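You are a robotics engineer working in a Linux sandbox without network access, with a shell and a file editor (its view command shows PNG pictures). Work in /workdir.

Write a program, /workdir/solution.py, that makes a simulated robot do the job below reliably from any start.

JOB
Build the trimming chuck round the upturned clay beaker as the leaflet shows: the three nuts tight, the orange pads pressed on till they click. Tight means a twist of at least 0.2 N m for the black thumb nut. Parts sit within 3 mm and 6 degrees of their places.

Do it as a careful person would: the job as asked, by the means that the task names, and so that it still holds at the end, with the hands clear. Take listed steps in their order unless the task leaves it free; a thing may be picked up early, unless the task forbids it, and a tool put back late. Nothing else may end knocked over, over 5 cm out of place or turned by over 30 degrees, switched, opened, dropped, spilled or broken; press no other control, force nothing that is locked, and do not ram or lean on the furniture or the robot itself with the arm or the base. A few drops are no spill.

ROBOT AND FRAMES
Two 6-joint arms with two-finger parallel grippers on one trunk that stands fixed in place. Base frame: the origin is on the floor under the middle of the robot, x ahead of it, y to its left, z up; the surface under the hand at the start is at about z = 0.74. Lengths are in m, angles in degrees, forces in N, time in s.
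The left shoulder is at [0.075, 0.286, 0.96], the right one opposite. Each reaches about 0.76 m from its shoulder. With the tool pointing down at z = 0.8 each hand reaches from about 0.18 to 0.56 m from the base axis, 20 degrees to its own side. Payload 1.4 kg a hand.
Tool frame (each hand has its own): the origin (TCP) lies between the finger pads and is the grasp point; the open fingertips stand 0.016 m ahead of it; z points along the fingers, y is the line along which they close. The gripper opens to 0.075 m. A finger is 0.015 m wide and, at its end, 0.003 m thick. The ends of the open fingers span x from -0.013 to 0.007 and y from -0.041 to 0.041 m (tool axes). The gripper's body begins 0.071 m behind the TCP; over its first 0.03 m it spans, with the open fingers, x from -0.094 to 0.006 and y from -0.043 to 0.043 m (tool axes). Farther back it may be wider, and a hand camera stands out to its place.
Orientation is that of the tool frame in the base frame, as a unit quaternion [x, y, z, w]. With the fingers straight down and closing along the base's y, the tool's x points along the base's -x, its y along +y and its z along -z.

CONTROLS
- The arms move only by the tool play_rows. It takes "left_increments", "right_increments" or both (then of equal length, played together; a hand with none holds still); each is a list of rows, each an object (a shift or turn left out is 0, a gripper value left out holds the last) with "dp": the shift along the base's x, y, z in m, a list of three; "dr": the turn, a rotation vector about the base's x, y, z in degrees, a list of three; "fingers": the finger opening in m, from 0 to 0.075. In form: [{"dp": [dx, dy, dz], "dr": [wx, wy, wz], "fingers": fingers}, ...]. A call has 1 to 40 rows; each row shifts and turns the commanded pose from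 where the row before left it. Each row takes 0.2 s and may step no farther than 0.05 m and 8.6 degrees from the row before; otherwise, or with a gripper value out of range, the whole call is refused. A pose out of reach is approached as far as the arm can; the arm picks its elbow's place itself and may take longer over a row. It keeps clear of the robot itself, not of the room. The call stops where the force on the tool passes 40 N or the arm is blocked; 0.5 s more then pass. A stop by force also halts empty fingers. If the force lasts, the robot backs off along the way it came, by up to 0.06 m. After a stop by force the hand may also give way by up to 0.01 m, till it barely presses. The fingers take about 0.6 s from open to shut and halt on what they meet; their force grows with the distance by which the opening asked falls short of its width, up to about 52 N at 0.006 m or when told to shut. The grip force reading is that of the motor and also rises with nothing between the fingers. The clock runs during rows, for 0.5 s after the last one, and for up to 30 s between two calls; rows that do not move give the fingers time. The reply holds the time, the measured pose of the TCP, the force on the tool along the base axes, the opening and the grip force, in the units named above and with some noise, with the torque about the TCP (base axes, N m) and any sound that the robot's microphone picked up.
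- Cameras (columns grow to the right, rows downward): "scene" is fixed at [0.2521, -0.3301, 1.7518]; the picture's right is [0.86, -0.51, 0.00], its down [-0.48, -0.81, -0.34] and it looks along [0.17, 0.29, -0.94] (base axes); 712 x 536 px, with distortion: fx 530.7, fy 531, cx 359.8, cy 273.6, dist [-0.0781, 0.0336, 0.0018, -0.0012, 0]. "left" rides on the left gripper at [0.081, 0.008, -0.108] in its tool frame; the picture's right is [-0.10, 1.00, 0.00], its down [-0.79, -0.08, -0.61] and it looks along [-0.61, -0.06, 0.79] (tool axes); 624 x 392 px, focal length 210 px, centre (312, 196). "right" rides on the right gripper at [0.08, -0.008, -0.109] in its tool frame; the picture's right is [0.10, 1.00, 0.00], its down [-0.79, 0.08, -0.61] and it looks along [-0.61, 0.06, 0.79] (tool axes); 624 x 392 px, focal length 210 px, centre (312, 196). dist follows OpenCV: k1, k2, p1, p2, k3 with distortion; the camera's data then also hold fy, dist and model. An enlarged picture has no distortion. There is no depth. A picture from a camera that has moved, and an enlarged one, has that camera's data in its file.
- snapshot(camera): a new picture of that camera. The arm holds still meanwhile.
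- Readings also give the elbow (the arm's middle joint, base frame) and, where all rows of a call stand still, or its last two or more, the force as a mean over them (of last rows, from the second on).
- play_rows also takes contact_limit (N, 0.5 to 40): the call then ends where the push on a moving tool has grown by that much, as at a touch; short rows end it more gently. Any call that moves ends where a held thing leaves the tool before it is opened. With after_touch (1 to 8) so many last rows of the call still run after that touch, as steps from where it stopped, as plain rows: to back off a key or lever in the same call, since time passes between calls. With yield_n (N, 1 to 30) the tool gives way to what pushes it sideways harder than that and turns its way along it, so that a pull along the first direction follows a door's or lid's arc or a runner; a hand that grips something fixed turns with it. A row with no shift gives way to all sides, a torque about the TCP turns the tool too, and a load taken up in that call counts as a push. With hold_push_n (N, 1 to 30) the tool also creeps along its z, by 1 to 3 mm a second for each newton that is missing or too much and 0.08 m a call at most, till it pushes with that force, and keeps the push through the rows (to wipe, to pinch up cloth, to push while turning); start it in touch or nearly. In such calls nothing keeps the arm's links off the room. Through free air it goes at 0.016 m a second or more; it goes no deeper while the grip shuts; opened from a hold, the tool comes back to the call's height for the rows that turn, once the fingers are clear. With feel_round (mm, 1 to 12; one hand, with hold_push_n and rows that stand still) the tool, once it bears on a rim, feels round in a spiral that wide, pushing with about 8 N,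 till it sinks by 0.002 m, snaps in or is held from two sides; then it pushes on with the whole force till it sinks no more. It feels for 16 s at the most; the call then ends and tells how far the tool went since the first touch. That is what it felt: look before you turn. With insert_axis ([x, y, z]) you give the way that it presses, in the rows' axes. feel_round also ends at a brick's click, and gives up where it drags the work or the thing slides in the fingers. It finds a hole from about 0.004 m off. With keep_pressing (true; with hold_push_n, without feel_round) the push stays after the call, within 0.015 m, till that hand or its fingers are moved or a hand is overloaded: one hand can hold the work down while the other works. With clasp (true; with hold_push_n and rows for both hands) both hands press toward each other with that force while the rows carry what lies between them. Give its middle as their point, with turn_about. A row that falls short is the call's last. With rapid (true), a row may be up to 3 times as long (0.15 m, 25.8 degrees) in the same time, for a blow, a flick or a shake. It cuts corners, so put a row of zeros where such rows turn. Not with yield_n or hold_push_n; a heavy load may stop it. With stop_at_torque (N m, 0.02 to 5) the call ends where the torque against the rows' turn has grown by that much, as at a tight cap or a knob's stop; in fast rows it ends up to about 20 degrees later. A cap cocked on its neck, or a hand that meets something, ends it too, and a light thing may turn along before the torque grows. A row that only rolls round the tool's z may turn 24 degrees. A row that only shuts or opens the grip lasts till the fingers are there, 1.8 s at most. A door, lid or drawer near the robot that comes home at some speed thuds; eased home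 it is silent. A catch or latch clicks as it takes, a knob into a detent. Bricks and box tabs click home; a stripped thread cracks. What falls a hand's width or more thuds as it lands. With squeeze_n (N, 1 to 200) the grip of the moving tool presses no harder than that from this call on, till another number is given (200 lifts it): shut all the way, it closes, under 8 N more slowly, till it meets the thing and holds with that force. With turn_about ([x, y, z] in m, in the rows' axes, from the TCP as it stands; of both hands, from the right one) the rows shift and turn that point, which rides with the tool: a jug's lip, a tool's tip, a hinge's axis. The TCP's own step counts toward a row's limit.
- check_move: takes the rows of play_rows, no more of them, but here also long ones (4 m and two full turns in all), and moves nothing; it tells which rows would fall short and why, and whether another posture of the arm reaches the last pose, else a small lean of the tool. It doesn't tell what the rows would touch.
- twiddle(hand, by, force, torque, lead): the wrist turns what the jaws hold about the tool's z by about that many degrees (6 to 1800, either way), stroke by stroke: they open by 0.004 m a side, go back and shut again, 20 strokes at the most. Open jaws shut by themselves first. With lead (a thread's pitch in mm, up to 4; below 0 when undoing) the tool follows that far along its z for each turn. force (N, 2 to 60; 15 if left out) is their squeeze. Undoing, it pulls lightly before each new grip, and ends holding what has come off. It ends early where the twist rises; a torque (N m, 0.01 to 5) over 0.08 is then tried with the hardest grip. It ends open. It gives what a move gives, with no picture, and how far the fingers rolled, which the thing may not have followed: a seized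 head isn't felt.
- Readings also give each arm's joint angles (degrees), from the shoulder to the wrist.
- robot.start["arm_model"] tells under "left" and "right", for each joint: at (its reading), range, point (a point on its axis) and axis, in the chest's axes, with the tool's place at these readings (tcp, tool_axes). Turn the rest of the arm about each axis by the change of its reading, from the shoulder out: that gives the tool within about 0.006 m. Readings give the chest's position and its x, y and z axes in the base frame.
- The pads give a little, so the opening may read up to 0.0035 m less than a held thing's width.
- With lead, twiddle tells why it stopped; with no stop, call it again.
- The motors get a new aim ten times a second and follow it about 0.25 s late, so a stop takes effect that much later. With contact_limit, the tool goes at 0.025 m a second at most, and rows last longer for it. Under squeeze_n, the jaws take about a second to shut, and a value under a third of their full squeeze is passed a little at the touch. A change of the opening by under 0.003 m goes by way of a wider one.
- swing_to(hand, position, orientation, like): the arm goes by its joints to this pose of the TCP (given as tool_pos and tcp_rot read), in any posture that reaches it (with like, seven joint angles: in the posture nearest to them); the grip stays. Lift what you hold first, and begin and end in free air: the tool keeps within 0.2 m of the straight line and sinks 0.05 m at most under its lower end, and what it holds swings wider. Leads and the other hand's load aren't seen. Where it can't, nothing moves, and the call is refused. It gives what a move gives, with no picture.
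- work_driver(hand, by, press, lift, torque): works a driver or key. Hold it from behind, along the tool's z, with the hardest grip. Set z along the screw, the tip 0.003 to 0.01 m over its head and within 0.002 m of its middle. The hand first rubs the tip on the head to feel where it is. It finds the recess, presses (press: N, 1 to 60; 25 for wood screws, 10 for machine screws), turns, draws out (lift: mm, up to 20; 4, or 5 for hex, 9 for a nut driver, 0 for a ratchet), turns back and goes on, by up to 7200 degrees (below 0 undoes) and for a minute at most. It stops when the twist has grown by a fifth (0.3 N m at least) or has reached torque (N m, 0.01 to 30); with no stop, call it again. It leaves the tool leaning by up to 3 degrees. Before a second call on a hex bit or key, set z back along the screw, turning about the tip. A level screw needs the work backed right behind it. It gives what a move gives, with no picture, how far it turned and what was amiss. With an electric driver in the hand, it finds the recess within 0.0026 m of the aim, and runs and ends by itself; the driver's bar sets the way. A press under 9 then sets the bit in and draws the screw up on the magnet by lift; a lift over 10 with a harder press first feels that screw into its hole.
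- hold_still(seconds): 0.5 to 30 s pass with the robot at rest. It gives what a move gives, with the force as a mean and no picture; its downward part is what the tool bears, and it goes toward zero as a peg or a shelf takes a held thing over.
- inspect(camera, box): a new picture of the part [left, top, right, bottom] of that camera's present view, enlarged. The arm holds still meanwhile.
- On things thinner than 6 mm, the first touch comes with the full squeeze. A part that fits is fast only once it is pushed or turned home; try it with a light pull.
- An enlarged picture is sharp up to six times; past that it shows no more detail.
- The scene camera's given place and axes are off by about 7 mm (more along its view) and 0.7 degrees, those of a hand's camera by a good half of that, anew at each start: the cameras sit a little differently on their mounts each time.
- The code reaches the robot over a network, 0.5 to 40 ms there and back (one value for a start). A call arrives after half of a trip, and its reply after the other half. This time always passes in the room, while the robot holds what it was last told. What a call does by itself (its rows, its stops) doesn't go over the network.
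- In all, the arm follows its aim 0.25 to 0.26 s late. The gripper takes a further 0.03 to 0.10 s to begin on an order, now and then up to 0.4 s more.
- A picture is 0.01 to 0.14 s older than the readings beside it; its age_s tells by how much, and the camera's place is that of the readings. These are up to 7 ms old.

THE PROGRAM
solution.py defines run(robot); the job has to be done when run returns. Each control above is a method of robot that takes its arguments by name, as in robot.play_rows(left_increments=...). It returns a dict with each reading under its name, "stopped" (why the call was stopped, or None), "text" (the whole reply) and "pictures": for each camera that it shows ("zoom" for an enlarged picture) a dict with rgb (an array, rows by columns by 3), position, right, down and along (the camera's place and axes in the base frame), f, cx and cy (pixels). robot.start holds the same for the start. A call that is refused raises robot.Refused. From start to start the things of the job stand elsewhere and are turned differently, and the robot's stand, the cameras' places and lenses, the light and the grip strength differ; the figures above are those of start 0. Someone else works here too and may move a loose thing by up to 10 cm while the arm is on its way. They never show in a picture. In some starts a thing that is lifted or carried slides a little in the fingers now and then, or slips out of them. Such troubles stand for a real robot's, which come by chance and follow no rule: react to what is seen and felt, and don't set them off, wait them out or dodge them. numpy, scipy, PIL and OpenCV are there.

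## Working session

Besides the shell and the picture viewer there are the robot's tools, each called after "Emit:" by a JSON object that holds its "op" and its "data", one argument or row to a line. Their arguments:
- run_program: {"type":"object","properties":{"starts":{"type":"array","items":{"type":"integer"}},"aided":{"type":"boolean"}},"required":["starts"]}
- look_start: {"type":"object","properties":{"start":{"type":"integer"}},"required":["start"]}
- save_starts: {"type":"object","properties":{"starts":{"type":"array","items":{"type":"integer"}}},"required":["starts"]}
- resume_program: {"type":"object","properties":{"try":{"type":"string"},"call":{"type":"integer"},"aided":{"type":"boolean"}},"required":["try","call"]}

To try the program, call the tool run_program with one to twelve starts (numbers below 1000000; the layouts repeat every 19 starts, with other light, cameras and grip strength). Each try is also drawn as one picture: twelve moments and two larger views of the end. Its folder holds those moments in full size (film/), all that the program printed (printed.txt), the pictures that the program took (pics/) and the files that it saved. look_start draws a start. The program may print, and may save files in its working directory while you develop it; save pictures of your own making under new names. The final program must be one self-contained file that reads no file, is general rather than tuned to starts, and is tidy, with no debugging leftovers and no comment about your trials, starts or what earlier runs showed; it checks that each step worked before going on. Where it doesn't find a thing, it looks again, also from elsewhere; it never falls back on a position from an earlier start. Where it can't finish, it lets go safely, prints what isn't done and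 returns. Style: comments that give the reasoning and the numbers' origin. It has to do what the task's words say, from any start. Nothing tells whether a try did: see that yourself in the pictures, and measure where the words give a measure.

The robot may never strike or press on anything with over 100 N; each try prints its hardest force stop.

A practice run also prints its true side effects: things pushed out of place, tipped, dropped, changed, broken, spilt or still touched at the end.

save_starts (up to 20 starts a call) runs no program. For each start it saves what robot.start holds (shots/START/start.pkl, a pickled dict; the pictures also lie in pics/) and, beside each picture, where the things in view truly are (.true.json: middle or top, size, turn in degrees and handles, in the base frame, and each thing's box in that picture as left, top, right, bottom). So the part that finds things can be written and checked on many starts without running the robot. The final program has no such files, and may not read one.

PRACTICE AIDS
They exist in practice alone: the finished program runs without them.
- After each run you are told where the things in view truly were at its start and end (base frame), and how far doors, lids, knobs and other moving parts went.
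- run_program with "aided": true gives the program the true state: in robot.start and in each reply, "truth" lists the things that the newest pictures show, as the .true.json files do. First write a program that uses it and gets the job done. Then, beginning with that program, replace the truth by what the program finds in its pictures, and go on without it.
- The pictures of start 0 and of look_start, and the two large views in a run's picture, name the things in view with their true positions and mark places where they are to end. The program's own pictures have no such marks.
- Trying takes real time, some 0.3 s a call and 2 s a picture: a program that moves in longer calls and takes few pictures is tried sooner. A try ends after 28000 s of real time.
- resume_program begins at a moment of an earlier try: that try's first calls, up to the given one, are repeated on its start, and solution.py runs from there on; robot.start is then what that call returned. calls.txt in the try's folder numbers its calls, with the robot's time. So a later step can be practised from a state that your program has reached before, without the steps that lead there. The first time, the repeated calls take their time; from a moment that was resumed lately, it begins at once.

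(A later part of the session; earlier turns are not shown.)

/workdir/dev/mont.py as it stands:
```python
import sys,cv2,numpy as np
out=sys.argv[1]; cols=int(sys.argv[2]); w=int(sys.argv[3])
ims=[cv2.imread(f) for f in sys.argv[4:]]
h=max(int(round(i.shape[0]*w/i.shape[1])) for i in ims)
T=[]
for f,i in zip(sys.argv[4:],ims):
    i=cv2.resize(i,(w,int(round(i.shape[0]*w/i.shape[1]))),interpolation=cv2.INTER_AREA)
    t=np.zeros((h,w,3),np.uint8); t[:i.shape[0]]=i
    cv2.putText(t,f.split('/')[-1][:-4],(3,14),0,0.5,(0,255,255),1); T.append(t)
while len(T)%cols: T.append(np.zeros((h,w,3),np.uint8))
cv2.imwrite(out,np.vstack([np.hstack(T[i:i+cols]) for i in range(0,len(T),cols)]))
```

```bash
cd /workdir && cat src/80_job.py; cat dev/h.py dev/h2.py dev/lib.py dev/stub_notight.py dev/ctx.sh dev/ed.py
```

```text
# ---------------------------------------------------------------- the chuck

# The leaflet's steps 2 to 9, in its order. For each kind of part: what guides it, the middle of
# the mouth (stud's tip, hole, ...) on that guide, the heights over the plate's face of that mouth
# and of the part's underside when it is home, and how far from the plate's middle it then stands.
SOCKET_CIRCLE = STUD_CIRCLE - SLIDER_SPAN
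STEPS = {
    "slider": ("plate", (STUD_CIRCLE, 0, STUD_HEIGHT), STUD_HEIGHT, 0.0, SOCKET_CIRCLE),
    "nut": ("plate", (STUD_CIRCLE, 0, STUD_HEIGHT), STUD_HEIGHT, SLIDER_BAR, STUD_CIRCLE),
    "pin": ("plate", (0, 0, 0), 0.0, -PIN_HOLE, 0.0),
    "cone": ("pin", (0, 0, 46 * MM), 46 * MM - PIN_HOLE, 0.0, 0.0),
    "beaker": ("plate", (0, 0, 0), 46 * MM - PIN_HOLE, 0.0, 0.0),
    "rod": ("slider", (0, 0, SOCKET_MOUTH), SOCKET_MOUTH, SOCKET_FLOOR, SOCKET_CIRCLE),
    "pad": ("rod", (0, 0, 72 * MM), SOCKET_FLOOR + 72 * MM, SOCKET_FLOOR + ROD_COLLAR, SOCKET_CIRCLE),
    "spinner": ("beaker", (0, 0, 105 * MM), 105 * MM, 105 * MM, 0.0),
}
PLAY = doubt(0.7, 1)        # how much a fitted part can shift and rock in its seat
THREAD_PITCH = 1 * MM
TIGHT = 0.45                # N m; twice what is asked leaves room for error in the reading
MISHAPS = 8


class Seat:
    """One place in the chuck and the part that sits there."""

    def __init__(self, kind, slot, plate, below):
        self.kind, self.slot, self.plate, self.below = kind, slot, plate, below
        self.thing, self.done, self.clicked, self.mishaps = None, False, False, 0
        self.point, mouth, self.level, radius = STEPS[kind][1:]
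        self.depth = mouth - self.level
        self.ghost = Thing(kind, plate.pose @ SLOTS[slot] @ frame((radius, 0, self.level)))
        # A nut only drops as far as the start of its thread, some 7 mm short of home.
        self.home = 9 * MM if kind == "nut" else 2.3 * MM

    def __str__(self):
        return self.kind + (f" {self.slot + 1}" if KIT[self.kind] > 1 else "")

    @property
    def guide(self):
        return self.below.thing if self.below else self.plate

    @property
    def mouth(self):
        """The frame of the mouth, upright, where the guide was last seen."""
        pose = self.guide.pose if self.below else self.plate.pose @ SLOTS[self.slot]
        x, y, _ = carry(pose, self.point)
        return upright(x, y, PLATE_FACE + self.level + self.depth, heading(pose))

    @property
    def goal(self):
        return self.mouth @ frame((-SLIDER_SPAN if self.kind == "slider" else 0, 0, -self.depth))

    def offset(self, pose):
        """How far a part at that pose is to the side of the mouth's axis, and above home."""
        hole = pose @ frame((SLIDER_SPAN if self.kind == "slider" else 0, 0, 0))
        return apart(hole, self.mouth), pose[2, 3] - self.goal[2, 3]

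    def holds(self, pose):
        """Whether a part at that pose is home, with margin on the 3 mm and 6 degrees allowed."""
        aside, above = self.offset(pose)
        return aside < (1.6 if self.kind == "spinner" else 2.8) * MM and above < self.home and tilt(pose) < 4.5 * DEG


class Job(Hands):
    """Builds the chuck seat by seat, and takes stock afresh whenever something goes wrong."""

    def __init__(self, robot):
        super().__init__(robot)
        self.seats = []

    def lay_out(self):
        self.anchor()
        for kind, (guide, *_) in STEPS.items():
            below = [seat for seat in self.seats if seat.kind == guide] or [None]
            self.seats += [Seat(kind, slot, self.plate, below[slot % len(below)]) for slot in range(KIT[kind])]
        self.survey()
        self.ghosts = [seat.ghost for seat in self.seats]

    def look_ahead(self):
        """Fetch now, while the plate is still low, what the growing chuck would put out of reach."""
        order = list(STEPS)
        for kind in order:
            later = [ghost for ghost in self.ghosts if order.index(ghost.kind) <= order.index(kind)]
            gone = [thing for earlier in order[:order.index(kind)] for thing in self.loose(earlier)]
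            for thing in self.loose(kind):
                on_table = thing.place[2] < TABLE + 2 * MM
                if on_table and not self.takeable(thing, *gone, extra=later):
                    self.free_up(thing, later)

    def next_seat(self):
        """The open seat of the earliest step; the farthest first, lest near parts bar the way."""
        waiting = [seat for seat in self.seats if not seat.done]
        return max((seat for seat in waiting if seat.kind == waiting[0].kind), default=None,
                   key=lambda seat: min(arm.bearing(seat.mouth[:3, 3])[1] for arm in self.arms))

    def fill(self, seat):
        """Put a part into a seat, unless one is there already."""
        things = self.loose(seat.kind)
        if not things:
            raise Trouble(f"no loose {seat.kind} is to be seen")
        thing = next((thing for thing in things if seat.holds(thing.pose)), None)
        if thing is None:
            move = self.fetch(things, seat.goal, seat.depth + 15 * MM)
            thing = move.thing
            self.insert(move.arm, seat, move.placed)
        elif seat.kind == "pad" and not seat.clicked:
            move = self.plan(thing, seat.goal, 15 * MM)
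            self.grasp(move)
            self.click(move.arm, seat, move.taken)
            self.let_go(move.arm)
        seat.thing, thing.fitted, thing.spread = thing, True, PLAY

    def insert(self, arm, seat, azimuth):
        """Put the held part into its seat, let go, and see that it sits there."""
        thing, guide, arm.heard = arm.held, seat.guide, ""
        self.travel(arm, self.holding(arm, seat.goal, azimuth, seat.depth + 15 * MM))
        centre = seat.mouth[:3, 3]
        lowest = self.holding(arm, seat.goal, azimuth)
        self.make_room(arm, [lowest])
        cameras = arm, self.take_post(arm, centre, lowest)
        self.look([self.plate], centre, 0.1, *cameras)
        self.check_hold(arm, cameras[1])

        def see():
            if guide.spread is not None:
                guide.spread = PLAY
            if not self.look([thing], centre, max(thing.shape.reach, 25 * MM), *cameras):
                self.check_hold(arm, cameras[1])
            print("   at", np.round(np.array(seat.offset(thing.pose)) / MM, 1), round(tilt(thing.pose) / DEG, 1), "lag", np.round(arm.lag[:3] / MM, 1))  # DEV
            return seat.offset(thing.pose)

        for stir in np.array([2.5, 3, 3.5, 4, 4.5]) * MM:
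            for _ in range(3):
                arm.glide(self.holding(arm, seat.goal, azimuth, seat.depth + 3 * MM))
                if see()[0] < 1.0 * MM:
                    break
            self.work_in(arm, seat, azimuth, stir)
            arm.grip_spread = arm.grip_spread + doubt(1, 1)     # a push may shift it in the grip
            aside, above = see()
            if above < seat.home:
                break
        else:
            raise Trouble(f"the {seat} will not go in")
        # No snug fit centres the beaker and the spinner, so that is done by eye.
        for enough in np.array([0.7, 0.8, 1.0, 1.2, 1.4]) * MM if seat.kind in ("beaker", "spinner") else ():
            if aside > enough:
                arm.glide(self.holding(arm, seat.goal, azimuth, 2.5 * MM))
                self.lower(arm, seat.goal, azimuth, -0.5 * MM)
                aside, _ = see()
        if seat.kind == "pad":
            self.click(arm, seat, azimuth)
        self.let_go(arm)
        self.find_again(thing, 10 * MM, *cameras)
        print("   final", seat, np.round(np.array(seat.offset(thing.pose)) / MM, 1), round(tilt(thing.pose) / DEG, 1))  # DEV
        if not seat.holds(thing.pose):
            raise Trouble(f"the {seat} does not sit right")

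    def work_in(self, arm, seat, azimuth, stir):
        """Lower the part; where it catches on a rim, stir it under a light push and go on."""
        goal = seat.goal
        for _ in range(3):
            height = self.lower(arm, goal, azimuth, (-2.5 if seat.depth else -0.5) * MM, leg=4 * MM)
            print("   lowered", round(height / MM, 1), np.round(arm.lag[:3] / MM, 1))  # DEV
            if height < seat.home or not seat.depth:
                return
            poses = []
            for share in np.r_[np.linspace(0.3, 1, 20), 0]:     # two and a half widening rounds
                angle = 22 * share
                pose = shifted(goal, share * stir * np.array([np.cos(angle), np.sin(angle), 0]))
                if seat.kind == "slider":   # it must also find its way between the rails
                    pivot = frame((SLIDER_SPAN, 0, 0))
                    pose = pose @ pivot @ upright(0, 0, 0, share * 2.5 * DEG * np.sin(angle / 2)) @ inverse(pivot)
                poses.append(self.holding(arm, pose, azimuth, height - 2.5 * MM))
            arm.reach_for(poses)
            if (arm.pose @ arm.grip)[2, 3] - goal[2, 3] > height - 1.2 * MM:
                return

    def click(self, arm, seat, azimuth):
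        """Press a pad on until it has been heard to click; 14 mm of lag is about 20 N."""
        for give in np.array([5, 8, 11, 14]) * MM:
            self.lower(arm, seat.goal, azimuth, -20 * MM, leg=3 * MM, give=give)
            print("   press", np.round(arm.lag[:3] / MM, 1), arm.force, arm.heard)  # DEV
            seat.clicked = "snap" in arm.heard or "click" in arm.heard
            if seat.clicked:
                return
        raise Trouble(f"the {seat} did not click")

    # ------------------------------------------------------------ nuts

    def strokes(self, nut):
        """The arm, pitch and run of azimuths (falling: clockwise) that turn a nut the most."""
        relief, best = self.relief(nut), (0, None)
        for arm in self.arms:
            tables = [grip_costs(arm, "nut", nut.place + UP * rise, relief, RELEASE, slack=4 * MM)
                      for rise in (0, PLATE_FACE + SLIDER_BAR - nut.place[2])]
            ahead = round(arm.bearing(nut.place)[0] / TURN_STEP)
            turns = np.arange(ahead + 17, ahead - 18, -1)   # wider strokes would miss the axis
            for pitch, costs in zip(PITCHES, np.maximum(*tables)):
                costs = costs[turns % len(AZIMUTHS)]
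                runs, count = ndimage.label(np.isfinite(costs))
                for run in (runs == i + 1 for i in range(count)):
                    worth = (run.sum() - 1) / (4 + costs[run].mean())
                    if worth > best[0]:
                        best = worth, (arm, pitch, turns[run] * TURN_STEP)
        if best[1] is None:
            raise Trouble("no hand can turn the nut")
        return best[1]

    def tighten(self, seat):
        """Run a nut down its stud, turning the leaning hand about the stud's axis, and seat it."""
        nut = seat.thing
        arm, pitch, azimuths = self.strokes(nut)
        print("strokes", arm.side, round(pitch / DEG), np.round(azimuths[[0, -1]] / DEG))  # DEV
        span = azimuths[0] - azimuths[-1]
        azimuths = np.linspace(azimuths[0], azimuths[-1], int(span / (8 * DEG)) + 2)
        frictions = []      # the torque read at the end of free strokes is the joints' own

        def grip(azimuth, height):
            return grip_pose("nut", raised(seat.goal, height), azimuth, pitch)

        def stroke(height):
            """Turn once through the azimuths; whether the nut came tight."""
            friction, twists = np.clip(np.median(frictions or [0]), 0, 0.3), []
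            azimuth = azimuths[0]
            while azimuth > azimuths[-1]:
                if twists and twists[-1] > 0.15:    # it bears: go on in small steps
                    azimuth -= 5 * DEG
                    arm.reach_for([grip(azimuth, height)] * 2)
                elif arm.reach_for([grip(a, height - THREAD_PITCH * (azimuths[0] - a) / (2 * np.pi))
                                    for a in azimuths[azimuths < azimuth]], stop_at_torque=0.3):
                    frictions.append(arm.torque[2])
                    return False
                else:
                    azimuth += min(wrap(azimuth_of(arm.pose) - azimuth), 0) - 5 * DEG
                    arm.reach_for([grip(azimuth, height)] * 2)
                twists.append(arm.torque[2] - friction)
                print("      twist", round(azimuth / DEG), round(twists[-1], 2), np.round(arm.lag[5] / DEG, 1))  # DEV
                if twists[-1] >= TIGHT:
                    break
            arm.play([arm.reading] * 2)
            # A weak grip slides round the nut before the full twist is reached.
            return twists[-1] >= TIGHT or sum(twist > 0.3 for twist in twists) >= 5

        self.straddle(arm, nut, azimuths[-1], pitch, spare=RELEASE)
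        self.make_room(arm, [grip(azimuth, 0) for azimuth in azimuths])
        for count in range(int(12 * 2 * np.pi / span)):     # six or seven turns are due
            back = [azimuth for azimuth in azimuths[::-1] if wrap(azimuth - azimuth_of(arm.pose)) > 0]
            arm.follow([grip(azimuth, seat.offset(nut.pose)[1]) for azimuth in [*back, azimuths[0]]])
            nut.spread = doubt((0.4, 0.4, 1), 0.7)
            if count % 3 == 0:
                self.find_again(nut, 15 * MM, arm)
            arm.set_fingers(0.0)
            if abs(arm.opening - GRIPS["nut"][0] * MM) > 4.5 * MM:
                raise Trouble("the fingers missed the nut")
            # A push of 3 N starts the thread; after that the hand only follows its lead.
            height = seat.offset(nut.pose)[1]
            tight = stroke(height - 1.5 * MM * (height > 4.5 * MM))
            print("   stroke", count, round(height / MM, 1), tight, arm.torque, np.round(arm.lag / [MM, MM, MM, DEG, DEG, DEG], 1))  # DEV
            arm.set_fingers(open_for("nut", RELEASE))
            if tight:
                break
            nut.pose = raised(nut.pose, -THREAD_PITCH * span / (2 * np.pi))
        else:
            raise Trouble(f"{seat} does not come tight")
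        self.rise_from(arm, nut)
        self.find_again(nut, 15 * MM, arm)
        print("   tight at", np.round(np.array(seat.offset(nut.pose)) / MM, 1))  # DEV
        if seat.offset(nut.pose)[1] > 2.5 * MM:
            raise Trouble(f"{seat} binds before it is down")

    # ------------------------------------------------------------ the whole

    def free_hands(self):
        """After a mishap: put down what is still held, open the fingers and lift them clear."""
        for arm in self.arms:
            thing = arm.held
            if thing:
                arm.set_fingers(0.0)
                if arm.opening < (GRIPS[thing.kind][0] - 5) * MM:
                    arm.held = None
            if arm.held is None:
                arm.set_fingers(min(arm.opening + 2 * RELEASE, WIDE_OPEN), squeeze_n=200)
            arm.reach_for(between(arm.pose, pulled_in(arm, [raised(arm.pose, 35 * MM)], 4 * MM)[0], 6 * MM))
            if arm.held:
                self.put_aside(arm)

    def inspect(self):
        """With the hands clear, see that every part that shows still sits in its place."""
        for arm in self.arms:
            self.face(arm, 20 * DEG)
        for seat in self.seats:
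            thing = seat.thing
            thing.spread = PLAY
            pictures = [self.eyes.shoot(arm, thing.middle, thing.shape.reach + 30 * MM) for arm in (*self.arms, None)]
            share = self.eyes.study(pictures, [thing])[thing]
            print("   inspect", seat, share, np.round(np.array(seat.offset(thing.pose)) / MM, 1), round(tilt(thing.pose) / DEG, 1))  # DEV
            if seat.kind in ("pad", "spinner") and share is not None and (share < GONE or not seat.holds(thing.pose)):
                seat.thing, seat.done, thing.fitted = None, False, False
                raise Trouble(f"the {seat} has not stayed in its place")

    def build(self):
        """Work through the leaflet; after any mishap, free the hands and take stock afresh."""
        stale = looked_ahead = False
        if not self.seats:  # DEV
            self.lay_out()
        for _ in range(MISHAPS):
            seat = None
            try:
                if stale:
                    self.free_hands()
                    self.survey()
                if not looked_ahead:
                    self.look_ahead()
                    looked_ahead = True
                while seat := self.next_seat():
                    self.check_table()
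                    if seat.thing is None:
                        self.fill(seat)
                    if seat.kind == "nut":
                        self.tighten(seat)
                    seat.done = True
                return self.inspect()
            except Trouble as trouble:
                print(f"!! {seat}: {trouble}")
                stale = True
"""dev harness: builds state from truth, logs overlays"""
import sys,os,time; sys.path.insert(0,'/workdir/dev')
from lib import *
KIND={'chuck plate':'plate','centre pin':'pin','centring cone':'cone','leather-hard beaker':'beaker','trimming spinner':'spinner','chuck slider':'slider','chuck rod':'rod','black thumb nut':'nut','chuck pad':'pad'}
def from_truth(t):
    k=KIND[t['name']]; x,y,_=t['centre']; yaw=t['yaw']*DEG
    if k=='plate':
        th=Thing(k,upright(x,y,PLATE_FACE,yaw+90*DEG)); th.fitted=True; return th
    p=upright(x,y,t['foot_top_z'][0],yaw)
    if k=='slider': p=p@frame((-0.0228,0,0))
    return Thing(k,p,STANDING)
class Count:
    def __init__(s,r,n=0): s._r=r; s.n=n; s.start=r.start; s.Refused=r.Refused; s.last=None; s.truth=None; s.t=0
    def __getattr__(s,k):
        f=getattr(s._r,k)
        def g(**a):
            s.n+=1; r=f(**a); s.last=r; s.t=r.get('time_s',s.t)
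            if 'truth' in r: s.truth=r['truth']
            return r
        return g
def overlay(eyes,name):
    ims=[draw(list(g.values())) for g in eyes.last[0] if g]
    if ims: tile(ims,2,name+'.jpg')
def extra(text): return [l for l in text.split('\n') if l and not l.startswith(('left_','right_','chest','time_s','truth')) and 'joints allow' not in l]
KEEP=True
def devhands(robot,start,cls=None):
    robot=Count(robot); H=(cls or Hands)(robot)
    H.things+=[from_truth(t) for t in json.load(open(f'/workdir/shots/{start}/pics/000_scene.true.json'))['things'] if t['name'] in KIND]
    instrument(H); return H
def instrument(H):
    robot=H.robot
    study=H.eyes.study
    def st(P,wanted,*a,**k):
        old=[a_.pose for a_ in H.arms]; ot=[t.pose for t in wanted]; sh=study(P,wanted,*a,**k)
        print(f'[{robot.n}] look',{k.kind:v and round(v,2) for k,v in sh.items()},*[f'{a_.side[0]}d{show6(gap(a_.pose,o))}' for a_,o in zip(H.arms,old) if any(p.arm is a_ for p in P)],*[f'{t.kind}d{show6(gap(t.pose,o))}' for t,o in zip(wanted,ot) if t.kind!='plate'])
        overlay(H.eyes,'L%04d'%robot.n)
        if KEEP: pickle.dump([[(s.picture.rgb,s.picture.f,s.picture.centre,s.camera.pose,t.kind,id(t),s.thing.pose,[([c.points for c in b[0]],b[1],b[2]) for b in s.blockers()]) for t,s in g.items()] for g in H.eyes.last[0]],open('K%04d.pkl'%robot.n,'wb'))
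        return sh
    H.eyes.study=st
def save(H,name):
    r=H.robot; st=H.eyes.__dict__.pop('study',None); last=H.eyes.__dict__.pop('last',None)
    class P(pickle.Pickler):
        def persistent_id(s,o): return 'robot' if o is r else None
    P(open(f'/workdir/tmp/{name}.pkl','wb')).dump((H,r.n)); H.eyes.study=st; H.eyes.last=last; print('SAVED',name,'at call',r.n)
def load(robot,name):
    robot=Count(robot)
    class U(pickle.Unpickler):
        def persistent_load(s,i): return robot
    H,robot.n=U(open(f'/workdir/tmp/{name}.pkl','rb')).load(); instrument(H)
    for t in H.things: t.shape=SHAPES[t.kind]
    return H
def rep(arm,tag,text=''):
    print(f'[{arm.robot.n}]',tag,'lag',show6(gap(arm.reading,arm.command)),'F',arm.force,'T',arm.torque,'w',arm.opening,extra(text))
"""dev runner: real Job with logging"""
from h import *
import h, traceback
h.KEEP=False
def start(robot):
    robot=Count(robot); H=Job(robot); instrument(H); watch(H); return H
def watch(H):
    import lib
    find=Overview.find
    if not hasattr(Overview,'_w'):
        Overview._w=1
        def f(s,kind,least,hints=()):
            n=len(s.eyes.things); find(s,kind,least,hints)
            if s.log: print(f'  find[{s.name}]',kind,[(float(q),*map(float,p)) for q,p in s.log])
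        Overview.find=f
        sv=Hands.survey
        def g(s):
            sv(s); n=s.robot.n
            rel=s.relief().layers[0].reshape(Relief.CELLS)
            cv2.imwrite(f'M{n:04d}.png',cv2.applyColorMap(((rel-TABLE)/0.2*255).clip(0,255).astype(np.uint8),cv2.COLORMAP_JET)[130:620,130:830][::-1,::-1])
            print('MISSING',{k:n-sum(t.kind==k for t in s.things) for k,n in KIT.items() if sum(t.kind==k for t in s.things)<n},'cal',[show6(gap(a.mount,a.given_mount))[:3] for a in s.arms])
        Hands.survey=g
        ns=Job.next_seat
        def nx(s):
            seat=ns(s); print('=====',seat,'call',s.robot.n,'t',s.robot.t)
            if seat: save(s,f's_{tag()}_{s.robot.n}')
            return seat
        Job.next_seat=nx
def tag(): return os.path.basename(os.getcwd())

def go(H,fn):
    """run fn, keeping the chatter in log.txt and printing only its tail"""
    import io,contextlib
    with open('log.txt','w',buffering=1) as f, contextlib.redirect_stdout(f):
        try: fn()
        except BaseException: traceback.print_exc(file=f)
    L=open('log.txt').read().split('\n')
    print('\n'.join(l[:170] for l in L if l.startswith('!!')))
    print('\n'.join(l[:170] for l in L[-3:]))
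import glob,pickle,json,sys
for _f in sorted(glob.glob('/workdir/src/*.py')): exec(compile(open(_f).read(),_f,'exec'))
np.set_printoptions(precision=2,suppress=True,linewidth=170)
def loadpic(path):
    d=json.load(open(path.replace('.png','.json'))); d['rgb']=cv2.imread(path)[...,::-1]; return Picture(d)
def draw(sightings,scale=1,img=None):
    p=sightings[0].picture
    im=cv2.resize(p.rgb[...,::-1],None,fx=scale,fy=scale,interpolation=cv2.INTER_CUBIC) if img is None else img
    for s in sightings:
        s.search(4)
        if not s.count: continue
        miss,tr=s.misses(1.0)
        for q,m,t in zip(s.pixels,miss,tr):
            c=(0,255,0) if abs(m)<1.5 and t>0.02 else (255,0,255)
            x,y=((q+0.5)*scale-0.5).round().astype(int)
            im[y:y+1+(scale>1),x:x+1+(scale>1)]=c
    return im
def tile(ims,cols,path):
    h=max(i.shape[0] for i in ims); w=max(i.shape[1] for i in ims)
    T=[np.pad(i,((0,h-i.shape[0]),(0,w-i.shape[1]),(0,0))) for i in ims]
    while len(T)%cols: T.append(np.zeros((h,w,3),np.uint8))
    cv2.imwrite(path,np.vstack([np.hstack(T[i:i+cols]) for i in range(0,len(T),cols)]))
def show6(v): return np.r_[v[:3]*1000,v[3:]/DEG].round(2)
import sys; sys.path.insert(0,'/workdir/dev')
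from h2 import *
def run(robot):
    Job.tighten=lambda s,seat: None
    H=start(robot); go(H,H.build)
grep -v -E "^SAVED|^MISSING" /workdir/runs/$1/log.txt | grep -m${3:-3} -B${2:-6} "^!!" | sed -E 's/ +/ /g' | cut -c1-165
def sub(p,a,b,n=1):
    p='/workdir/'+p; s=open(p).read(); assert s.count(a)>=1,(p,a); open(p,'w').write(s.replace(a,b) if n==0 else s.replace(a,b,n))
def cut(p,a,b,new):
    p='/workdir/'+p; s=open(p).read(); i=s.index(a); j=s.index(b,i) if b else len(s); open(p,'w').write(s[:i]+new+s[j:])
```

```bash
cd /workdir && bash dev/ctx.sh 030_start21 22 3 | cut -c1-150; echo ------; bash dev/ctx.sh 030_start36 14 1
```

```text
 lowered 3.5 [-1. 0.2 4.6]
[207] look {'slider': 0.82} ld[-0.02 0.07 0.07 0.01 0.01 -0. ] rd[-0.16 0.25 1.02 0.06 -0.18 0.06] sliderd[ -0.46 1.04 -21.91 1.11 -0.74 0.05]
 at [0.4 4.5] 1.1 lag [-0.4 -0.4 2.5]
[210] look {'slider': 0.82} ld[-0.06 0.04 0.03 -0.01 0.01 -0. ] rd[ 0.53 -0.92 -0.18 -0.04 0.32 0.05] sliderd[ 0.93 -0.95 22.51 -1.49 1.02 -0.24]
 at [ 1. 27.] 0.7 lag [0.1 0.2 0.1]
 lowered 17.9 [-0.6 -0.2 3. ]
[216] look {'slider': 0.83} ld[-0.02 0.08 0.09 0. -0. 0.02] rd[-0.6 0.75 0.38 0.14 0.03 0.21] sliderd[-0.68 0.64 -8.64 0.01 -0.53 0.19]
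 at [ 0.2 18.3] 0.5 lag [ 0.3 -0.8 2.7]
[219] look {'slider': 0.83} ld[-0.03 0.04 0.05 -0. 0.01 -0.01] rd[-0.16 0.25 -0.49 -0.1 0.19 0.09] sliderd[-1.3 0.16 7.67 0.03 0.02 0.03]
 at [ 1.5 26. ] 0.5 lag [-0.6 -0.1 -0.5]
[222] look {'slider': 0.84} ld[-0.04 0.04 0.05 -0. 0.01 -0. ] rd[ 0.03 0.48 0.67 0.05 -0.04 0.04] sliderd[ 1.82 0.3 1.79 0.08 -0.25 -0.04]
 at [ 0.5 27.8] 0.5 lag [0.2 0.1 0.1]
 lowered 3.8 [-0.7 -0.1 4. ]
[232] look {'slider': 0.85} ld[-0.02 0. 0.03 0.01 0. -0. ] rd[-0.29 -0.55 0.07 -0.04 -0.12 0.02] sliderd[ -0.56 -0.39 -23.09 1.16 -0.3 0.22]
 at [0.4 4.7] 1.0 lag [-0.2 0.2 3.3]
[235] look {'slider': 0.83} ld[-0.02 0.02 0.01 -0. 0.01 0. ] rd[ 0.99 -1.71 0.05 -0.08 0.27 -0.02] sliderd[ 1.18 -1.51 21.93 -1.3 1.11 -0.3 ]
 at [ 1.9 26.7] 0.8 lag [ 0.2 0.1 -0.4]
[238] look {'slider': 0.83} ld[-0. 0.01 0.01 -0. 0. -0. ] rd[ 0.19 -0.29 -0.11 -0.03 0.14 0.04] sliderd[-0.84 0.8 0.98 0.07 -0.27 0.08]
 at [ 0.8 27.6] 0.5 lag [ 0.2 -0.2 0.6]
 lowered 22.7 [-0.7 -0.7 3.6]
[243] look {'slider': 0.83} ld[-0.08 -0.04 -0.01 0. 0. 0.01] rd[-0.6 0.52 0.48 0.06 -0. 0.1 ] sliderd[-0.41 0.58 -5.78 0.02 -0.46 -0.18]
 at [ 0.2 21.9] 0.5 lag [ 0.1 -0.7 1.4]
!! slider 2: the slider 2 will not go in
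--
[365] look {'slider': 0.83} ld[ 0.01 0. 0.07 0. 0.01 -0. ] rd[-0.19 0.02 0.77 -0.06 -0.11 -0.03] sliderd[ -2.13 -1.42 -23.81 -0.14 -0.13 -0.36]
 at [0.6 5. ] 0.1 lag [-0.4 0.2 2.6]
[368] look {'slider': 0.82} ld[-0.05 0.06 0.06 0. 0.01 0. ] rd[-0.1 -0.51 -0.76 -0.04 0.24 0.03] sliderd[ 0.31 -0.23 17.96 0.03 0.37 0.13]
 at [ 0.3 23. ] 0.4 lag [-0. 0.4 -2.8]
 lowered 6.3 [-0.7 -0.7 3.3]
[376] look {'slider': 0.84} ld[-0.03 0.07 0.03 0.01 0. 0.01] rd[-0.71 1.06 0.47 0.13 -0.06 0.03] sliderd[ -0.04 0. -16.96 0.18 -0.34 0.24]
 at [0.5 6. ] 0.2 lag [ 0.1 -1.3 2. ]
[379] look {'slider': 0.84} ld[-0.09 -0.02 0.06 -0. 0.01 -0.01] rd[ 0.02 0.01 -0.06 -0.13 0.11 0.03] sliderd[ 0.69 -0.81 19.4 -0.79 0.2 -0.26]
 at [ 0.9 25.4] 0.7 lag [ 0.4 -0.3 -1.4]
 lowered 13.0 [ 0. -1.4 3.6]
[386] look {'slider': 0.87} ld[ 0.03 0.06 0.03 0.01 0.01 -0.01] rd[-0.48 0.95 0.59 0.05 -0.09 0.06] sliderd[ -0.62 0.83 -11.55 0.81 -0.67 0.24]
 at [ 0.4 13.9] 0.4 lag [-0.2 -1.1 2.8]
[389] look {'slider': 0.84} ld[-0.02 0.07 -0. 0. 0. 0.01] rd[ 0.18 -0.82 -0.01 -0.09 0.11 0.05] sliderd[ 0.7 -0.69 13.78 -0.3 0.2 -0.12]
 at [ 0.8 27.6] 0.2 lag [0.3 0.1 0.4]
 lowered 24.6 [0.6 0.1 5.3]
[394] look {'slider': 0.83} ld[-0.03 0.04 0.02 0. 0. 0. ] rd[-0.14 0.86 0.58 0.07 0.02 0.13] sliderd[ 0.88 2.03 -1.66 0.15 -0.43 -0.24]
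 at [ 2. 26.] 0.6 lag [1. 0.4 3.2]
[397] look {'slider': 0.84} ld[-0.04 0.01 0.02 0. 0. -0. ] rd[-0.36 0.11 -0.38 -0.03 0.07 0.07] sliderd[-0.63 -1.23 2.33 -0.3 0.35 -0.04]
 at [ 0.9 28.3] 0.4 lag [0.6 0. 1.4]
 lowered 18.3 [-0.8 -0.3 3.4]
[403] look {'slider': 0.85} ld[-0. 0.03 0.04 0. 0.01 -0. ] rd[ 0.04 0.1 0.29 -0.05 0. 0.07] sliderd[ -0.73 -0.64 -10.66 -0.23 0.15 0.21]
 at [ 0.5 17.6] 0.5 lag [-0.3 -0.5 1.6]
!! slider 2: the slider 2 will not go in
--
[539] look {'slider': 0.83} ld[-0.06 0.03 0.05 -0. 0.01 0.01] rd[-0.34 0.56 -0.58 -0.02 0.09 0.06] sliderd[-0.37 -0.31 2.5 -0.18 0.32 0.09]
 at [ 2.4 28.1] 0.1 lag [1.1 0.7 1.5]
[542] look {'slider': 0.83} ld[-0.03 0.02 0.05 0. 0.01 0. ] rd[-0.26 0.32 -0.38 -0.04 0.09 0.1 ] sliderd[-2.06 -1.09 -2.88 0.03 0.13 0. ]
 at [ 1. 25.2] 0.3 lag [-0.1 0.3 -1.2]
 lowered 3.1 [-1.3 1.3 5.5]
[552] look {'slider': 0.86} ld[ 0.05 0. 0.06 0.01 -0. 0.02] rd[ 0.4 -1.11 0.58 -0.03 -0.11 -0.2 ] sliderd[ -0.08 -0.69 -20.35 0.18 -0.51 -0.3 ]
 at [0.6 4.8] 0.4 lag [-1.3 1. 3.6]
[555] look {'slider': 0.83} ld[-0.03 0.03 0.02 -0. 0.01 0.01] rd[-0.45 0.36 0.01 -0.06 0.16 0.15] sliderd[ 1.61 0.34 23.18 -0.13 0.26 0.62]
 at [ 0.8 28. ] 0.2 lag [ 0.9 -0. 0.8]
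 lowered 3.9 [-1. 0.6 4.6]
[565] look {'slider': 0.82} ld[ 0.06 0.04 -0.01 0.01 0. 0.01] rd[-0.11 -0.07 0.57 -0.03 -0.12 -0.07] sliderd[ -1.37 -0.16 -22.89 -0.11 -0.3 -0.27]
 at [0.5 5.1] 0.3 lag [-0.6 0.2 3.1]
[568] look {'slider': 0.83} ld[-0.04 0.02 0.01 -0. 0.01 0. ] rd[-0.59 0.33 -1.31 -0.05 0.3 0.16] sliderd[-0.27 -0.33 19.19 -0.08 0.59 0.07]
 at [ 0.8 24.3] 0.3 lag [-0. -0.3 -1.1]
 lowered 15.5 [-1. -0.2 3.2]
[574] look {'slider': 0.89} ld[-0. 0.06 -0. 0.01 0.01 -0. ] rd[-0.16 0.85 1.14 0.1 -0.06 0.01] sliderd[ 0.53 0.33 -8.25 0.13 0.04 0.24]
 at [ 0.4 16.1] 0.3 lag [-0.1 -0.6 2. ]
[577] look {'slider': 0.83} ld[-0.03 0.02 -0.01 -0. -0. 0. ] rd[ 0.04 0.13 -0.38 -0.13 0.03 0.11] sliderd[-0.29 -0.16 10.92 -0.13 -0.08 -0. ]
 at [ 0.7 27. ] 0.2 lag [-0.2 0. 0.2]
 lowered 26.1 [ 0.8 -0.3 3.3]
[581] look {'slider': 0.83} ld[ 0. 0.03 -0.01 -0. -0. 0.01] rd[-0.28 0.5 0.86 0.05 0.01 0.08] sliderd[ 2.35 -0.51 0.34 -0.04 -0.55 -0.64]
 at [ 2.1 27.3] 0.3 lag [ 1.8 -0.9 2.8]
!! slider 2: the slider 2 will not go in
------
 at [ 0.4 26.8] 0.3 lag [0.7 0.6 0.6]
 lowered 3.1 [ 0.2 -0.2 5. ]
[186] look {'slider': 0.86} ld[-0.11 0.21 -0.07 0. 0. 0.02] rd[ 0.02 1.23 -0.27 0.25 -0.16 -0.07] sliderd[ 0.38 -0.18 -23.41 0.62 -0.42 0.46]
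 at [0.4 3.4] 0.5 lag [ 0.1 -1.1 3. ]
[189] look {'slider': 0.82} ld[-0. 0.08 0.04 -0.02 -0.01 0.01] rd[-0.91 -1. 0.14 -0.21 0.22 -0.16] sliderd[-0.45 0.05 25.14 -0.94 0.63 -0.11]
 at [ 0.2 28.5] 0.7 lag [0.3 0.9 1.4]
 lowered 3.0 [0.3 0. 4. ]
[199] look {'slider': 0.8} ld[-0.1 0.21 -0.09 0.01 -0. 0.03] rd[-0.09 1.34 -0.3 0.26 -0.14 -0.15] sliderd[ 0.82 0.53 -24. 1.13 -0.77 -0.12]
 at [0.8 4.5] 0.7 lag [ 0.6 -0.6 4.3]
[202] look {'slider': 0.81} ld[-0.02 0.1 0.02 -0.01 0. -0. ] rd[-0.69 -0.78 0.54 -0.09 0.15 0.01] sliderd[-0.62 -0.72 25.81 -0.88 0.9 -0.14]
 at [ 0.2 30.3] 0.6 lag [0.3 0.7 2.4]
 lowered 23.2 [-0.6 0.1 3.4]
[207] look {'slider': 0.81} ld[-0.01 0.05 0.09 -0.01 0. -0.03] rd[-0.42 2.26 0.47 0.02 0.09 0.14] sliderd[ 0.99 3.12 -5.83 0.15 -0.65 0.19]
 at [ 3.2 24.5] 0.3 lag [1. 0.8 3.6]
!! slider 3: the slider 3 will not go in
```

```bash
cd /workdir && grep -n "^!!" runs/030_start*/log.txt | cut -c1-140; ls runs/030_start36; ls runs/030_start36/film | head -20
```

```text
runs/030_start21/log.txt:115:!! slider 2: the slider 2 will not go in
runs/030_start21/log.txt:181:!! slider 2: the slider 2 will not go in
runs/030_start21/log.txt:249:!! slider 2: the slider 2 will not go in
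runs/030_start22/log.txt:210:!! pin: the pad has been moved
runs/030_start22/log.txt:255:!! cone: the cone is not where it should be
runs/030_start22/log.txt:468:!! spinner: the right arm was stopped on its way
runs/030_start22/log.txt:480:!! spinner: the spinner is not where it should be
runs/030_start22/log.txt:492:!! spinner: the spinner is not where it should be
runs/030_start22/log.txt:504:!! spinner: the spinner is not where it should be
runs/030_start22/log.txt:516:!! spinner: the spinner is not where it should be
runs/030_start22/log.txt:528:!! spinner: the spinner is not where it should be
runs/030_start23/log.txt:82:!! slider 3: the slider is not where it should be
runs/030_start23/log.txt:220:!! nut 2: the pad has been moved
runs/030_start23/log.txt:275:!! pin: the pin is not where it should be
runs/030_start23/log.txt:296:!! pin: no hand can take the pin
runs/030_start23/log.txt:317:!! pin: no hand can take the pin
runs/030_start23/log.txt:338:!! pin: no hand can take the pin
runs/030_start23/log.txt:359:!! pin: no hand can take the pin
runs/030_start23/log.txt:380:!! pin: no hand can take the pin
runs/030_start36/log.txt:101:!! slider 3: the slider 3 will not go in
runs/030_start36/log.txt:418:!! rod 2: the right arm was stopped on its way
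runs/030_start36/log.txt:439:!! rod 2: the fingers missed the rod
runs/030_start36/log.txt:458:!! rod 2: the fingers missed the rod
runs/030_start36/log.txt:477:!! rod 2: the fingers missed the rod
runs/030_start36/log.txt:496:!! rod 2: the fingers missed the rod
runs/030_start36/log.txt:515:!! rod 2: the fingers missed the rod
runs/030_start36/log.txt:534:!! rod 2: the fingers missed the rod
runs/030_start37/log.txt:123:!! slider 3: the slider is not where it should be
runs/030_start37/log.txt:173:!! nut 1: the spinner has been moved
L0006.jpg
L0052.jpg
L0056.jpg
L0064.jpg
L0065.jpg
L0066.jpg
L0067.jpg
L0068.jpg
L0069.jpg
L0070.jpg
L0071.jpg
L0072.jpg
L0073.jpg
L0074.jpg
L0075.jpg
L0076.jpg
L0077.jpg
L0079.jpg
L0081.jpg
L0083.jpg
L0087.jpg
L0091.jpg
L0093.jpg
L0096.jpg
L0106.jpg
L0111.jpg
L0112.jpg
L0113.jpg
L0114.jpg
L0115.jpg
L0116.jpg
L0117.jpg
L0118.jpg
L0119.jpg
L0120.jpg
L0121.jpg
L0122.jpg
L0123.jpg
L0124.jpg
L0127.jpg
L0129.jpg
L0131.jpg
L0135.jpg
L0139.jpg
L0141.jpg
L0144.jpg
L0147.jpg
L0150.jpg
L0155.jpg
L0158.jpg
L0161.jpg
L0164.jpg
L0173.jpg
L0176.jpg
L0186.jpg
L0189.jpg
L0199.jpg
L0202.jpg
L0207.jpg
L0214.jpg
L0222.jpg
L0253.jpg
L0255.jpg
L0262.jpg
L0263.jpg
L0264.jpg
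L0265.jpg
L0266.jpg
L0267.jpg
L0268.jpg
L0269.jpg
L0270.jpg
L0271.jpg
L0272.jpg
L0273.jpg
L0274.jpg
L0276.jpg
L0278.jpg
L0280.jpg
L0284.jpg
L0288.jpg
L0290.jpg
L0293.jpg
L0296.jpg
L0299.jpg
L0309.jpg
L0314.jpg
L0315.jpg
L0316.jpg
L0317.jpg
L0318.jpg
L0319.jpg
L0320.jpg
L0321.jpg
L0322.jpg
L0323.jpg
L0324.jpg
L0325.jpg
L0326.jpg
L0328.jpg
L0330.jpg
L0332.jpg
L0336.jpg
L0338.jpg
L0345.jpg
L0348.jpg
L0350.jpg
L0352.jpg
L0356.jpg
L0360.jpg
L0362.jpg
L0365.jpg
L0375.jpg
L0380.jpg
L0381.jpg
L0382.jpg
L0383.jpg
L0384.jpg
L0385.jpg
L0386.jpg
L0387.jpg
L0388.jpg
L0389.jpg
L0390.jpg
L0391.jpg
L0394.jpg
L0396.jpg
L0398.jpg
L0401.jpg
L0405.jpg
L0407.jpg
L0410.jpg
L0416.jpg
L0421.jpg
L0422.jpg
L0423.jpg
L0424.jpg
L0425.jpg
L0426.jpg
L0427.jpg
L0428.jpg
L0429.jpg
L0430.jpg
L0431.jpg
L0433.jpg
L0435.jpg
L0437.jpg
L0441.jpg
L0444.jpg
L0446.jpg
L0449.jpg
L0455.jpg
L0460.jpg
L0461.jpg
L0462.jpg
L0463.jpg
L0464.jpg
L0465.jpg
L0466.jpg
L0467.jpg
L0468.jpg
L0469.jpg
L0471.jpg
L0473.jpg
L0475.jpg
L0478.jpg
L0480.jpg
L0489.jpg
L0492.jpg
L0494.jpg
L0496.jpg
L0500.jpg
L0504.jpg
L0506.jpg
L0509.jpg
L0512.jpg
L0515.jpg
L0521.jpg
L0526.jpg
L0527.jpg
L0528.jpg
L0529.jpg
L0530.jpg
L0531.jpg
L0532.jpg
L0533.jpg
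L0534.jpg
L0536.jpg
L0538.jpg
L0540.jpg
L0544.jpg
L0548.jpg
L0550.jpg
L0553.jpg
L0560.jpg
L0565.jpg
L0566.jpg
L0567.jpg
L0568.jpg
L0569.jpg
L0570.jpg
L0571.jpg
L0572.jpg
L0574.jpg
L0576.jpg
L0578.jpg
L0582.jpg
L0586.jpg
L0588.jpg
L0591.jpg
L0594.jpg
L0597.jpg
L0609.jpg
L0614.jpg
L0615.jpg
L0616.jpg
L0617.jpg
L0618.jpg
L0619.jpg
L0620.jpg
L0622.jpg
L0624.jpg
L0626.jpg
L0630.jpg
L0633.jpg
L0635.jpg
L0638.jpg
L0641.jpg
L0644.jpg
L0656.jpg
L0660.jpg
L0664.jpg
L0668.jpg
L0672.jpg
L0676.jpg
L0681.jpg
L0682.jpg
L0683.jpg
L0684.jpg
L0685.jpg
L0686.jpg
L0688.jpg
L0690.jpg
L0692.jpg
L0696.jpg
L0701.jpg
L0703.jpg
L0706.jpg
L0714.jpg
L0719.jpg
L0720.jpg
L0721.jpg
L0722.jpg
L0723.jpg
L0724.jpg
L0726.jpg
L0728.jpg
L0730.jpg
L0734.jpg
L0738.jpg
L0740.jpg
L0743.jpg
L0746.jpg
L0749.jpg
L0757.jpg
L0762.jpg
L0763.jpg
L0764.jpg
L0765.jpg
L0766.jpg
L0767.jpg
L0769.jpg
L0771.jpg
L0773.jpg
L0777.jpg
L0784.jpg
L0789.jpg
L0818.jpg
L0820.jpg
L0859.jpg
L0860.jpg
L0861.jpg
L0862.jpg
L0863.jpg
L0865.jpg
L0867.jpg
L0869.jpg
L0904.jpg
L0906.jpg
L0945.jpg
L0946.jpg
L0947.jpg
L0948.jpg
L0949.jpg
L0951.jpg
L0953.jpg
L0955.jpg
L0990.jpg
L0992.jpg
L1031.jpg
L1032.jpg
L1033.jpg
L1034.jpg
L1035.jpg
L1037.jpg
L1039.jpg
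L1041.jpg
L1076.jpg
L1078.jpg
L1117.jpg
L1118.jpg
L1119.jpg
L1120.jpg
L1121.jpg
L1123.jpg
L1125.jpg
L1127.jpg
L1162.jpg
L1164.jpg
L1203.jpg
L1204.jpg
L1205.jpg
L1206.jpg
L1207.jpg
L1209.jpg
L1211.jpg
L1213.jpg
L1248.jpg
L1250.jpg
L1289.jpg
L1290.jpg
L1291.jpg
L1292.jpg
L1293.jpg
L1295.jpg
L1297.jpg
L1299.jpg
M0063.png
M0261.png
M0858.png
M0944.png
M1030.png
M1116.png
M1202.png
M1288.png
calls.txt
film
film.png
log.txt
pics
printed.txt
solution.py
00_0s.png
01_37s.png
02_76s.png
03_117s.png
04_161s.png
05_230s.png
06_325s.png
07_454s.png
08_626s.png
09_737s.png
10_866s.png
11_977s.png
```

```bash
cd /workdir && sed -n 60,116p runs/030_start21/log.txt | sed -E 's/ +/ /g' | cut -c1-140 | grep -v "look" ; ls runs/030_start21/L02[0-4]*.jpg
```

```text
plan slider 4.17 left 12 -85 5 (0, 0) [0.38 0.05 0.74] [0.45 0.01 0.74]
plan slider 1.8 right 24 -5 55 (0, 0) [0.45 0.01 0.74] [ 0.55 -0.09 0.78]
 at [ 1.7 25.6] 1.3 lag [-0.1 -0.6 -1.1]
 at [ 1.5 25.9] 0.6 lag [-0.4 -0.5 -1.1]
 at [ 0.6 26.5] 0.5 lag [ 0.1 0.3 -0.4]
 lowered 3.5 [-0.5 0.3 4.9]
 at [0.4 4.5] 1.0 lag [-0.5 0.1 2.4]
 at [ 2. 29.9] 0.2 lag [1. 0.3 2.2]
 at [ 0.9 26.4] 0.3 lag [ 0.1 0. -0.2]
 lowered 17.4 [-0.7 0. 3.1]
 lowered 3.5 [-1. 0.2 4.6]
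 at [0.4 4.5] 1.1 lag [-0.4 -0.4 2.5]
 at [ 1. 27.] 0.7 lag [0.1 0.2 0.1]
 lowered 17.9 [-0.6 -0.2 3. ]
 at [ 0.2 18.3] 0.5 lag [ 0.3 -0.8 2.7]
 at [ 1.5 26. ] 0.5 lag [-0.6 -0.1 -0.5]
 at [ 0.5 27.8] 0.5 lag [0.2 0.1 0.1]
 lowered 3.8 [-0.7 -0.1 4. ]
 at [0.4 4.7] 1.0 lag [-0.2 0.2 3.3]
 at [ 1.9 26.7] 0.8 lag [ 0.2 0.1 -0.4]
 at [ 0.8 27.6] 0.5 lag [ 0.2 -0.2 0.6]
 lowered 22.7 [-0.7 -0.7 3.6]
 at [ 0.2 21.9] 0.5 lag [ 0.1 -0.7 1.4]
!! slider 2: the slider 2 will not go in
runs/030_start21/L0207.jpg
runs/030_start21/L0210.jpg
runs/030_start21/L0216.jpg
runs/030_start21/L0219.jpg
runs/030_start21/L0222.jpg
runs/030_start21/L0232.jpg
runs/030_start21/L0235.jpg
runs/030_start21/L0238.jpg
runs/030_start21/L0243.jpg
```

View /workdir/runs/030_start21/L0232.jpg

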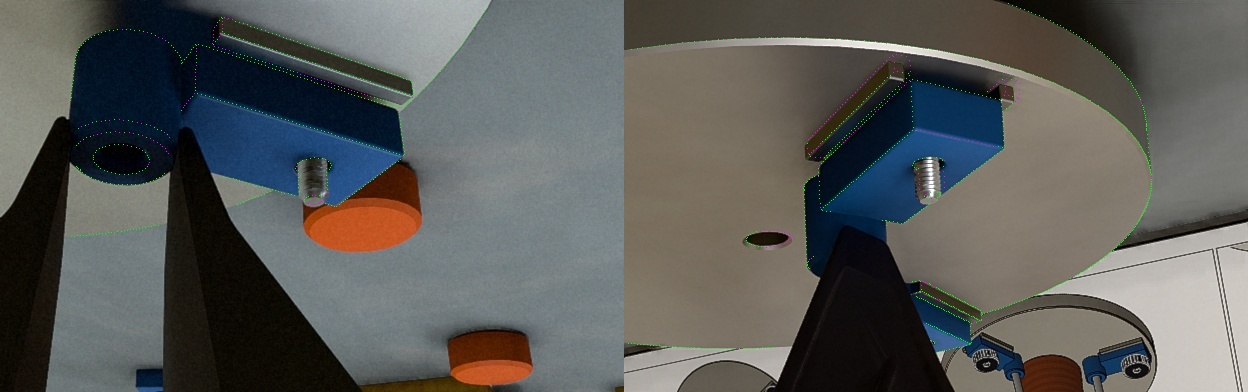

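```bash
cd /workdir && cat > dev/ins.py <<'E'
import glob,re,sys,collections
rows=collections.defaultdict(list)
for f in sorted(sum([glob.glob(f'/workdir/runs/{r}_start*/log.txt') for r in sys.argv[1:]],[])):
    seat=None; seq=[]
    def flush():
        if seat and seq: rows[seat.split()[0]].append((f.split('/')[-2],' '.join(seq)))
    for l in open(f):
        if l.startswith('====='): flush(); seat=l.split()[1]; seq=[]
        m=re.match(r'\s+lowered (\S+) \[\s*(\S+)\s+(\S+)\s+(\S+?)\s*\]',l)
        if m: seq.append(f'{m[1]}({float(m[4]):.0f})')
        if l.startswith('   at') and seq and seq[-1]!='|': seq.append('|')
    flush()
for k,v in rows.items():
    bad=[x for x in v if len(x[1].split())>2]
    print(k,len(v),'with catches',len(bad))
    for x in bad[:14]: print('    ',x[0][:3],x[0][9:],x[1][:150])
E
python dev/ins.py 026 027 028 029 030
```

```text
slider 40 with catches 23
     026 1 3.9(5) | 4.0(3) | 17.3(3) 14.1(3) | 23.9(5) | 0.4(5) |
     026 16 22.8(5) | -0.2(4) |
     026 16 4.1(5) | 4.5(4) | 4.8(4) | 24.4(6) | 0.6(5) |
     026 18 20.5(4) | -0.7(4) |
     030 21 3.7(5) -0.1(2) |
     030 21 3.5(5) | 17.4(3) 3.5(5) | 17.9(3) | 3.8(4) | 22.7(4) |
     030 21 4.2(4) | 6.3(3) | 13.0(4) | 24.6(5) | 18.3(3) |
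     030 21 24.1(6) | 3.1(6) | 3.9(5) | 15.5(3) | 26.1(3) |
     030 21 3.9(4) | 4.5(5) 1.1(3) |
     030 22 2.8(4) -1.0(2) |
     030 22 23.4(4) | -0.6(2) |
     030 22 3.7(5) | 4.5(4) -0.0(2) |
     030 23 2.7(5) | 4.3(4) | 0.6(3) |
     030 24 2.3(4) | 2.4(4) -0.3(2) |
nut 36 with catches 6
     026 18 10.6(3) 4.6(5) |
     026 7 10.4(3) 5.7(3) |
     030 21 11.7(4) | 10.6(6) | 9.4(6) 4.9(6) |
     030 23 12.2(3) 5.5(4) |
     030 24 11.3(5) | 11.4(4) | 10.5(4) | 11.6(5) | 11.2(5) 4.7(4) |
     030 34 10.7(4) | 11.1(4) 5.4(5) |
pin 11 with catches 0
cone 11 with catches 0
beaker 11 with catches 0
rod 32 with catches 1
     030 21 16.1(4) -0.1(2) |
pad 30 with catches 0
spinner 10 with catches 2
     026 1 -0.0(4) | -0.1(3) | -0.3(3) | -0.6(4) | -0.9(5) |
     026 7 -0.6(4) | 0.1(3) | -0.8(4) | 0.0(3) | -0.3(4) |
```

```bash
cd /workdir && sed -n 408,440p runs/030_start36/log.txt | sed -E 's/ +/ /g' | cut -c1-150; grep -n -i -E "^(81[0-9]|82[0-3])\b" runs/030_start36/calls.txt | cut -c1-220; python dev/mont.py tmp/m.png 2 800 runs/030_start36/L0865.jpg runs/030_start36/L0867.jpg runs/030_start36/L0869.jpg runs/030_start36/L0863.jpg
```

```text
[763] look {'rack': 0.92} rackd[0. 0. 0. 0. 0. 0.]
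[764] look {'pad': 0.99} padd[0. 0. 0. 0. 0. 0.]
[765] look {'pad': 0.94} padd[0. 0. 0. 0. 0. 0.]
[766] look {'pad': 0.94} padd[0. 0. 0. 0. 0. 0.]
[767] look {'spinner': None} spinnerd[0. 0. 0. 0. 0. 0.]
plan rod 2.01 right 33 -5 5 (0, 0) [ 0.46 -0.35 0.75] [ 0.56 -0.15 0.78]
[769] look {'rod': 0.96} rd[ 1.13 1.94 0.41 -0.2 0.07 0.02] rodd[ 1.69 -0.25 0.02 0.02 0.01 0.07]
[771] look {'rod': 0.98} rd[ 0.19 0.62 -0.14 -0.09 -0.17 0.05] rodd[ 0.15 -0.32 0.05 0.04 0. 0.17]
[773] look {'rod': 0.96} rd[ 0.16 0.73 -0.11 -0.02 -0.01 0.12] rodd[-0.04 0.07 0.05 0.03 0. 0.14]
[777] look {'rod': 0.99} rd[ 0.13 -0.25 -0.47 -0.2 0.15 -0.52] rodd[-2.58 1.61 22.46 0.07 1.02 -0.43]
!! rod 2: the right arm was stopped on its way
[784] look {'rod': 0.99} rd[ 1. 2.36 0.64 -0.08 0.04 -0.15] rodd[-1.06 5.79 8.22 -0.23 -0.94 0.46]
[789] look {'rod': 0.47} rd[-0.89 -0.35 -0.64 -0.18 0.03 -0.26] rodd[18.21 2.09 0.08 0.02 0.01 -0.01]
 find[scene] rack [(0.91, 0.461, -0.286)]
 find[scene] pad [(0.99, 0.461, 0.042), (0.94, 0.602, 0.011), (0.94, 0.604, 0.1)]
 find[scene] spinner [(0.94, 0.687, -0.332)]
[818] look {'plate': 0.92} ld[-0.36 1.51 0.74 0.13 -0.09 -0.06]
[820] look {'plate': 0.92} rd[ 1.02 0.63 0.93 0.18 -0. 0.08]
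 find[right] rod [(0.73, 0.495, -0.347)]
MISSING {} cal [array([-0.93, 0.36, 4.6 ]), array([ 0.41, -0.1 , -3.47])]
===== rod 2 call 858 t 750.2
SAVED s_030_start36_858 at call 858
[859] look {'rack': 0.95} rackd[0. 0. 0. 0. 0. 0.]
[860] look {'pad': 0.99} padd[0. 0. 0. 0. 0. 0.]
[861] look {'pad': 0.94} padd[0. 0. 0. 0. 0. 0.]
[862] look {'pad': 0.94} padd[0. 0. 0. 0. 0. 0.]
[863] look {'spinner': 0.95} spinnerd[0. 0. 0. 0. 0. 0.]
plan rod 2.0 right 33 -5 5 (0, 0) [ 0.49 -0.35 0.75] [ 0.56 -0.15 0.78]
[865] look {'rod': 0.62} rd[ 1.24 1.18 -0.07 -0.17 -0.01 -0.18] rodd[-0.45 -1.08 0.01 -0.02 0. 0.01]
[867] look {'rod': 0.44} rd[-1.04 1.27 0.08 -0.11 -0.05 0.14] rodd[ 6.51 -2.39 0.03 0.03 0. -0.01]
[869] look {'rod': 0.57} rd[-0.67 0.93 0.41 -0.03 0.07 -0.18] rodd[4.8 1.17 0.03 0.01 0. 0. ]
!! rod 2: the fingers missed the rod
 find[scene] rack [(0.96, 0.462, -0.287)]
810:810 741.1 s inspect
811:811 741.2 s inspect
812:812 741.2 s inspect
813:813 741.3 s inspect
814:814 741.4 s inspect
815:815 741.4 s inspect
816:816 741.5 s inspect
817:817 742.0 s inspect
818:818 742.0 s inspect
819:819 742.6 s inspect
820:820 742.6 s inspect
821:821 743.2 s inspect
822:822 743.4 s inspect
823:823 743.4 s inspect
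```

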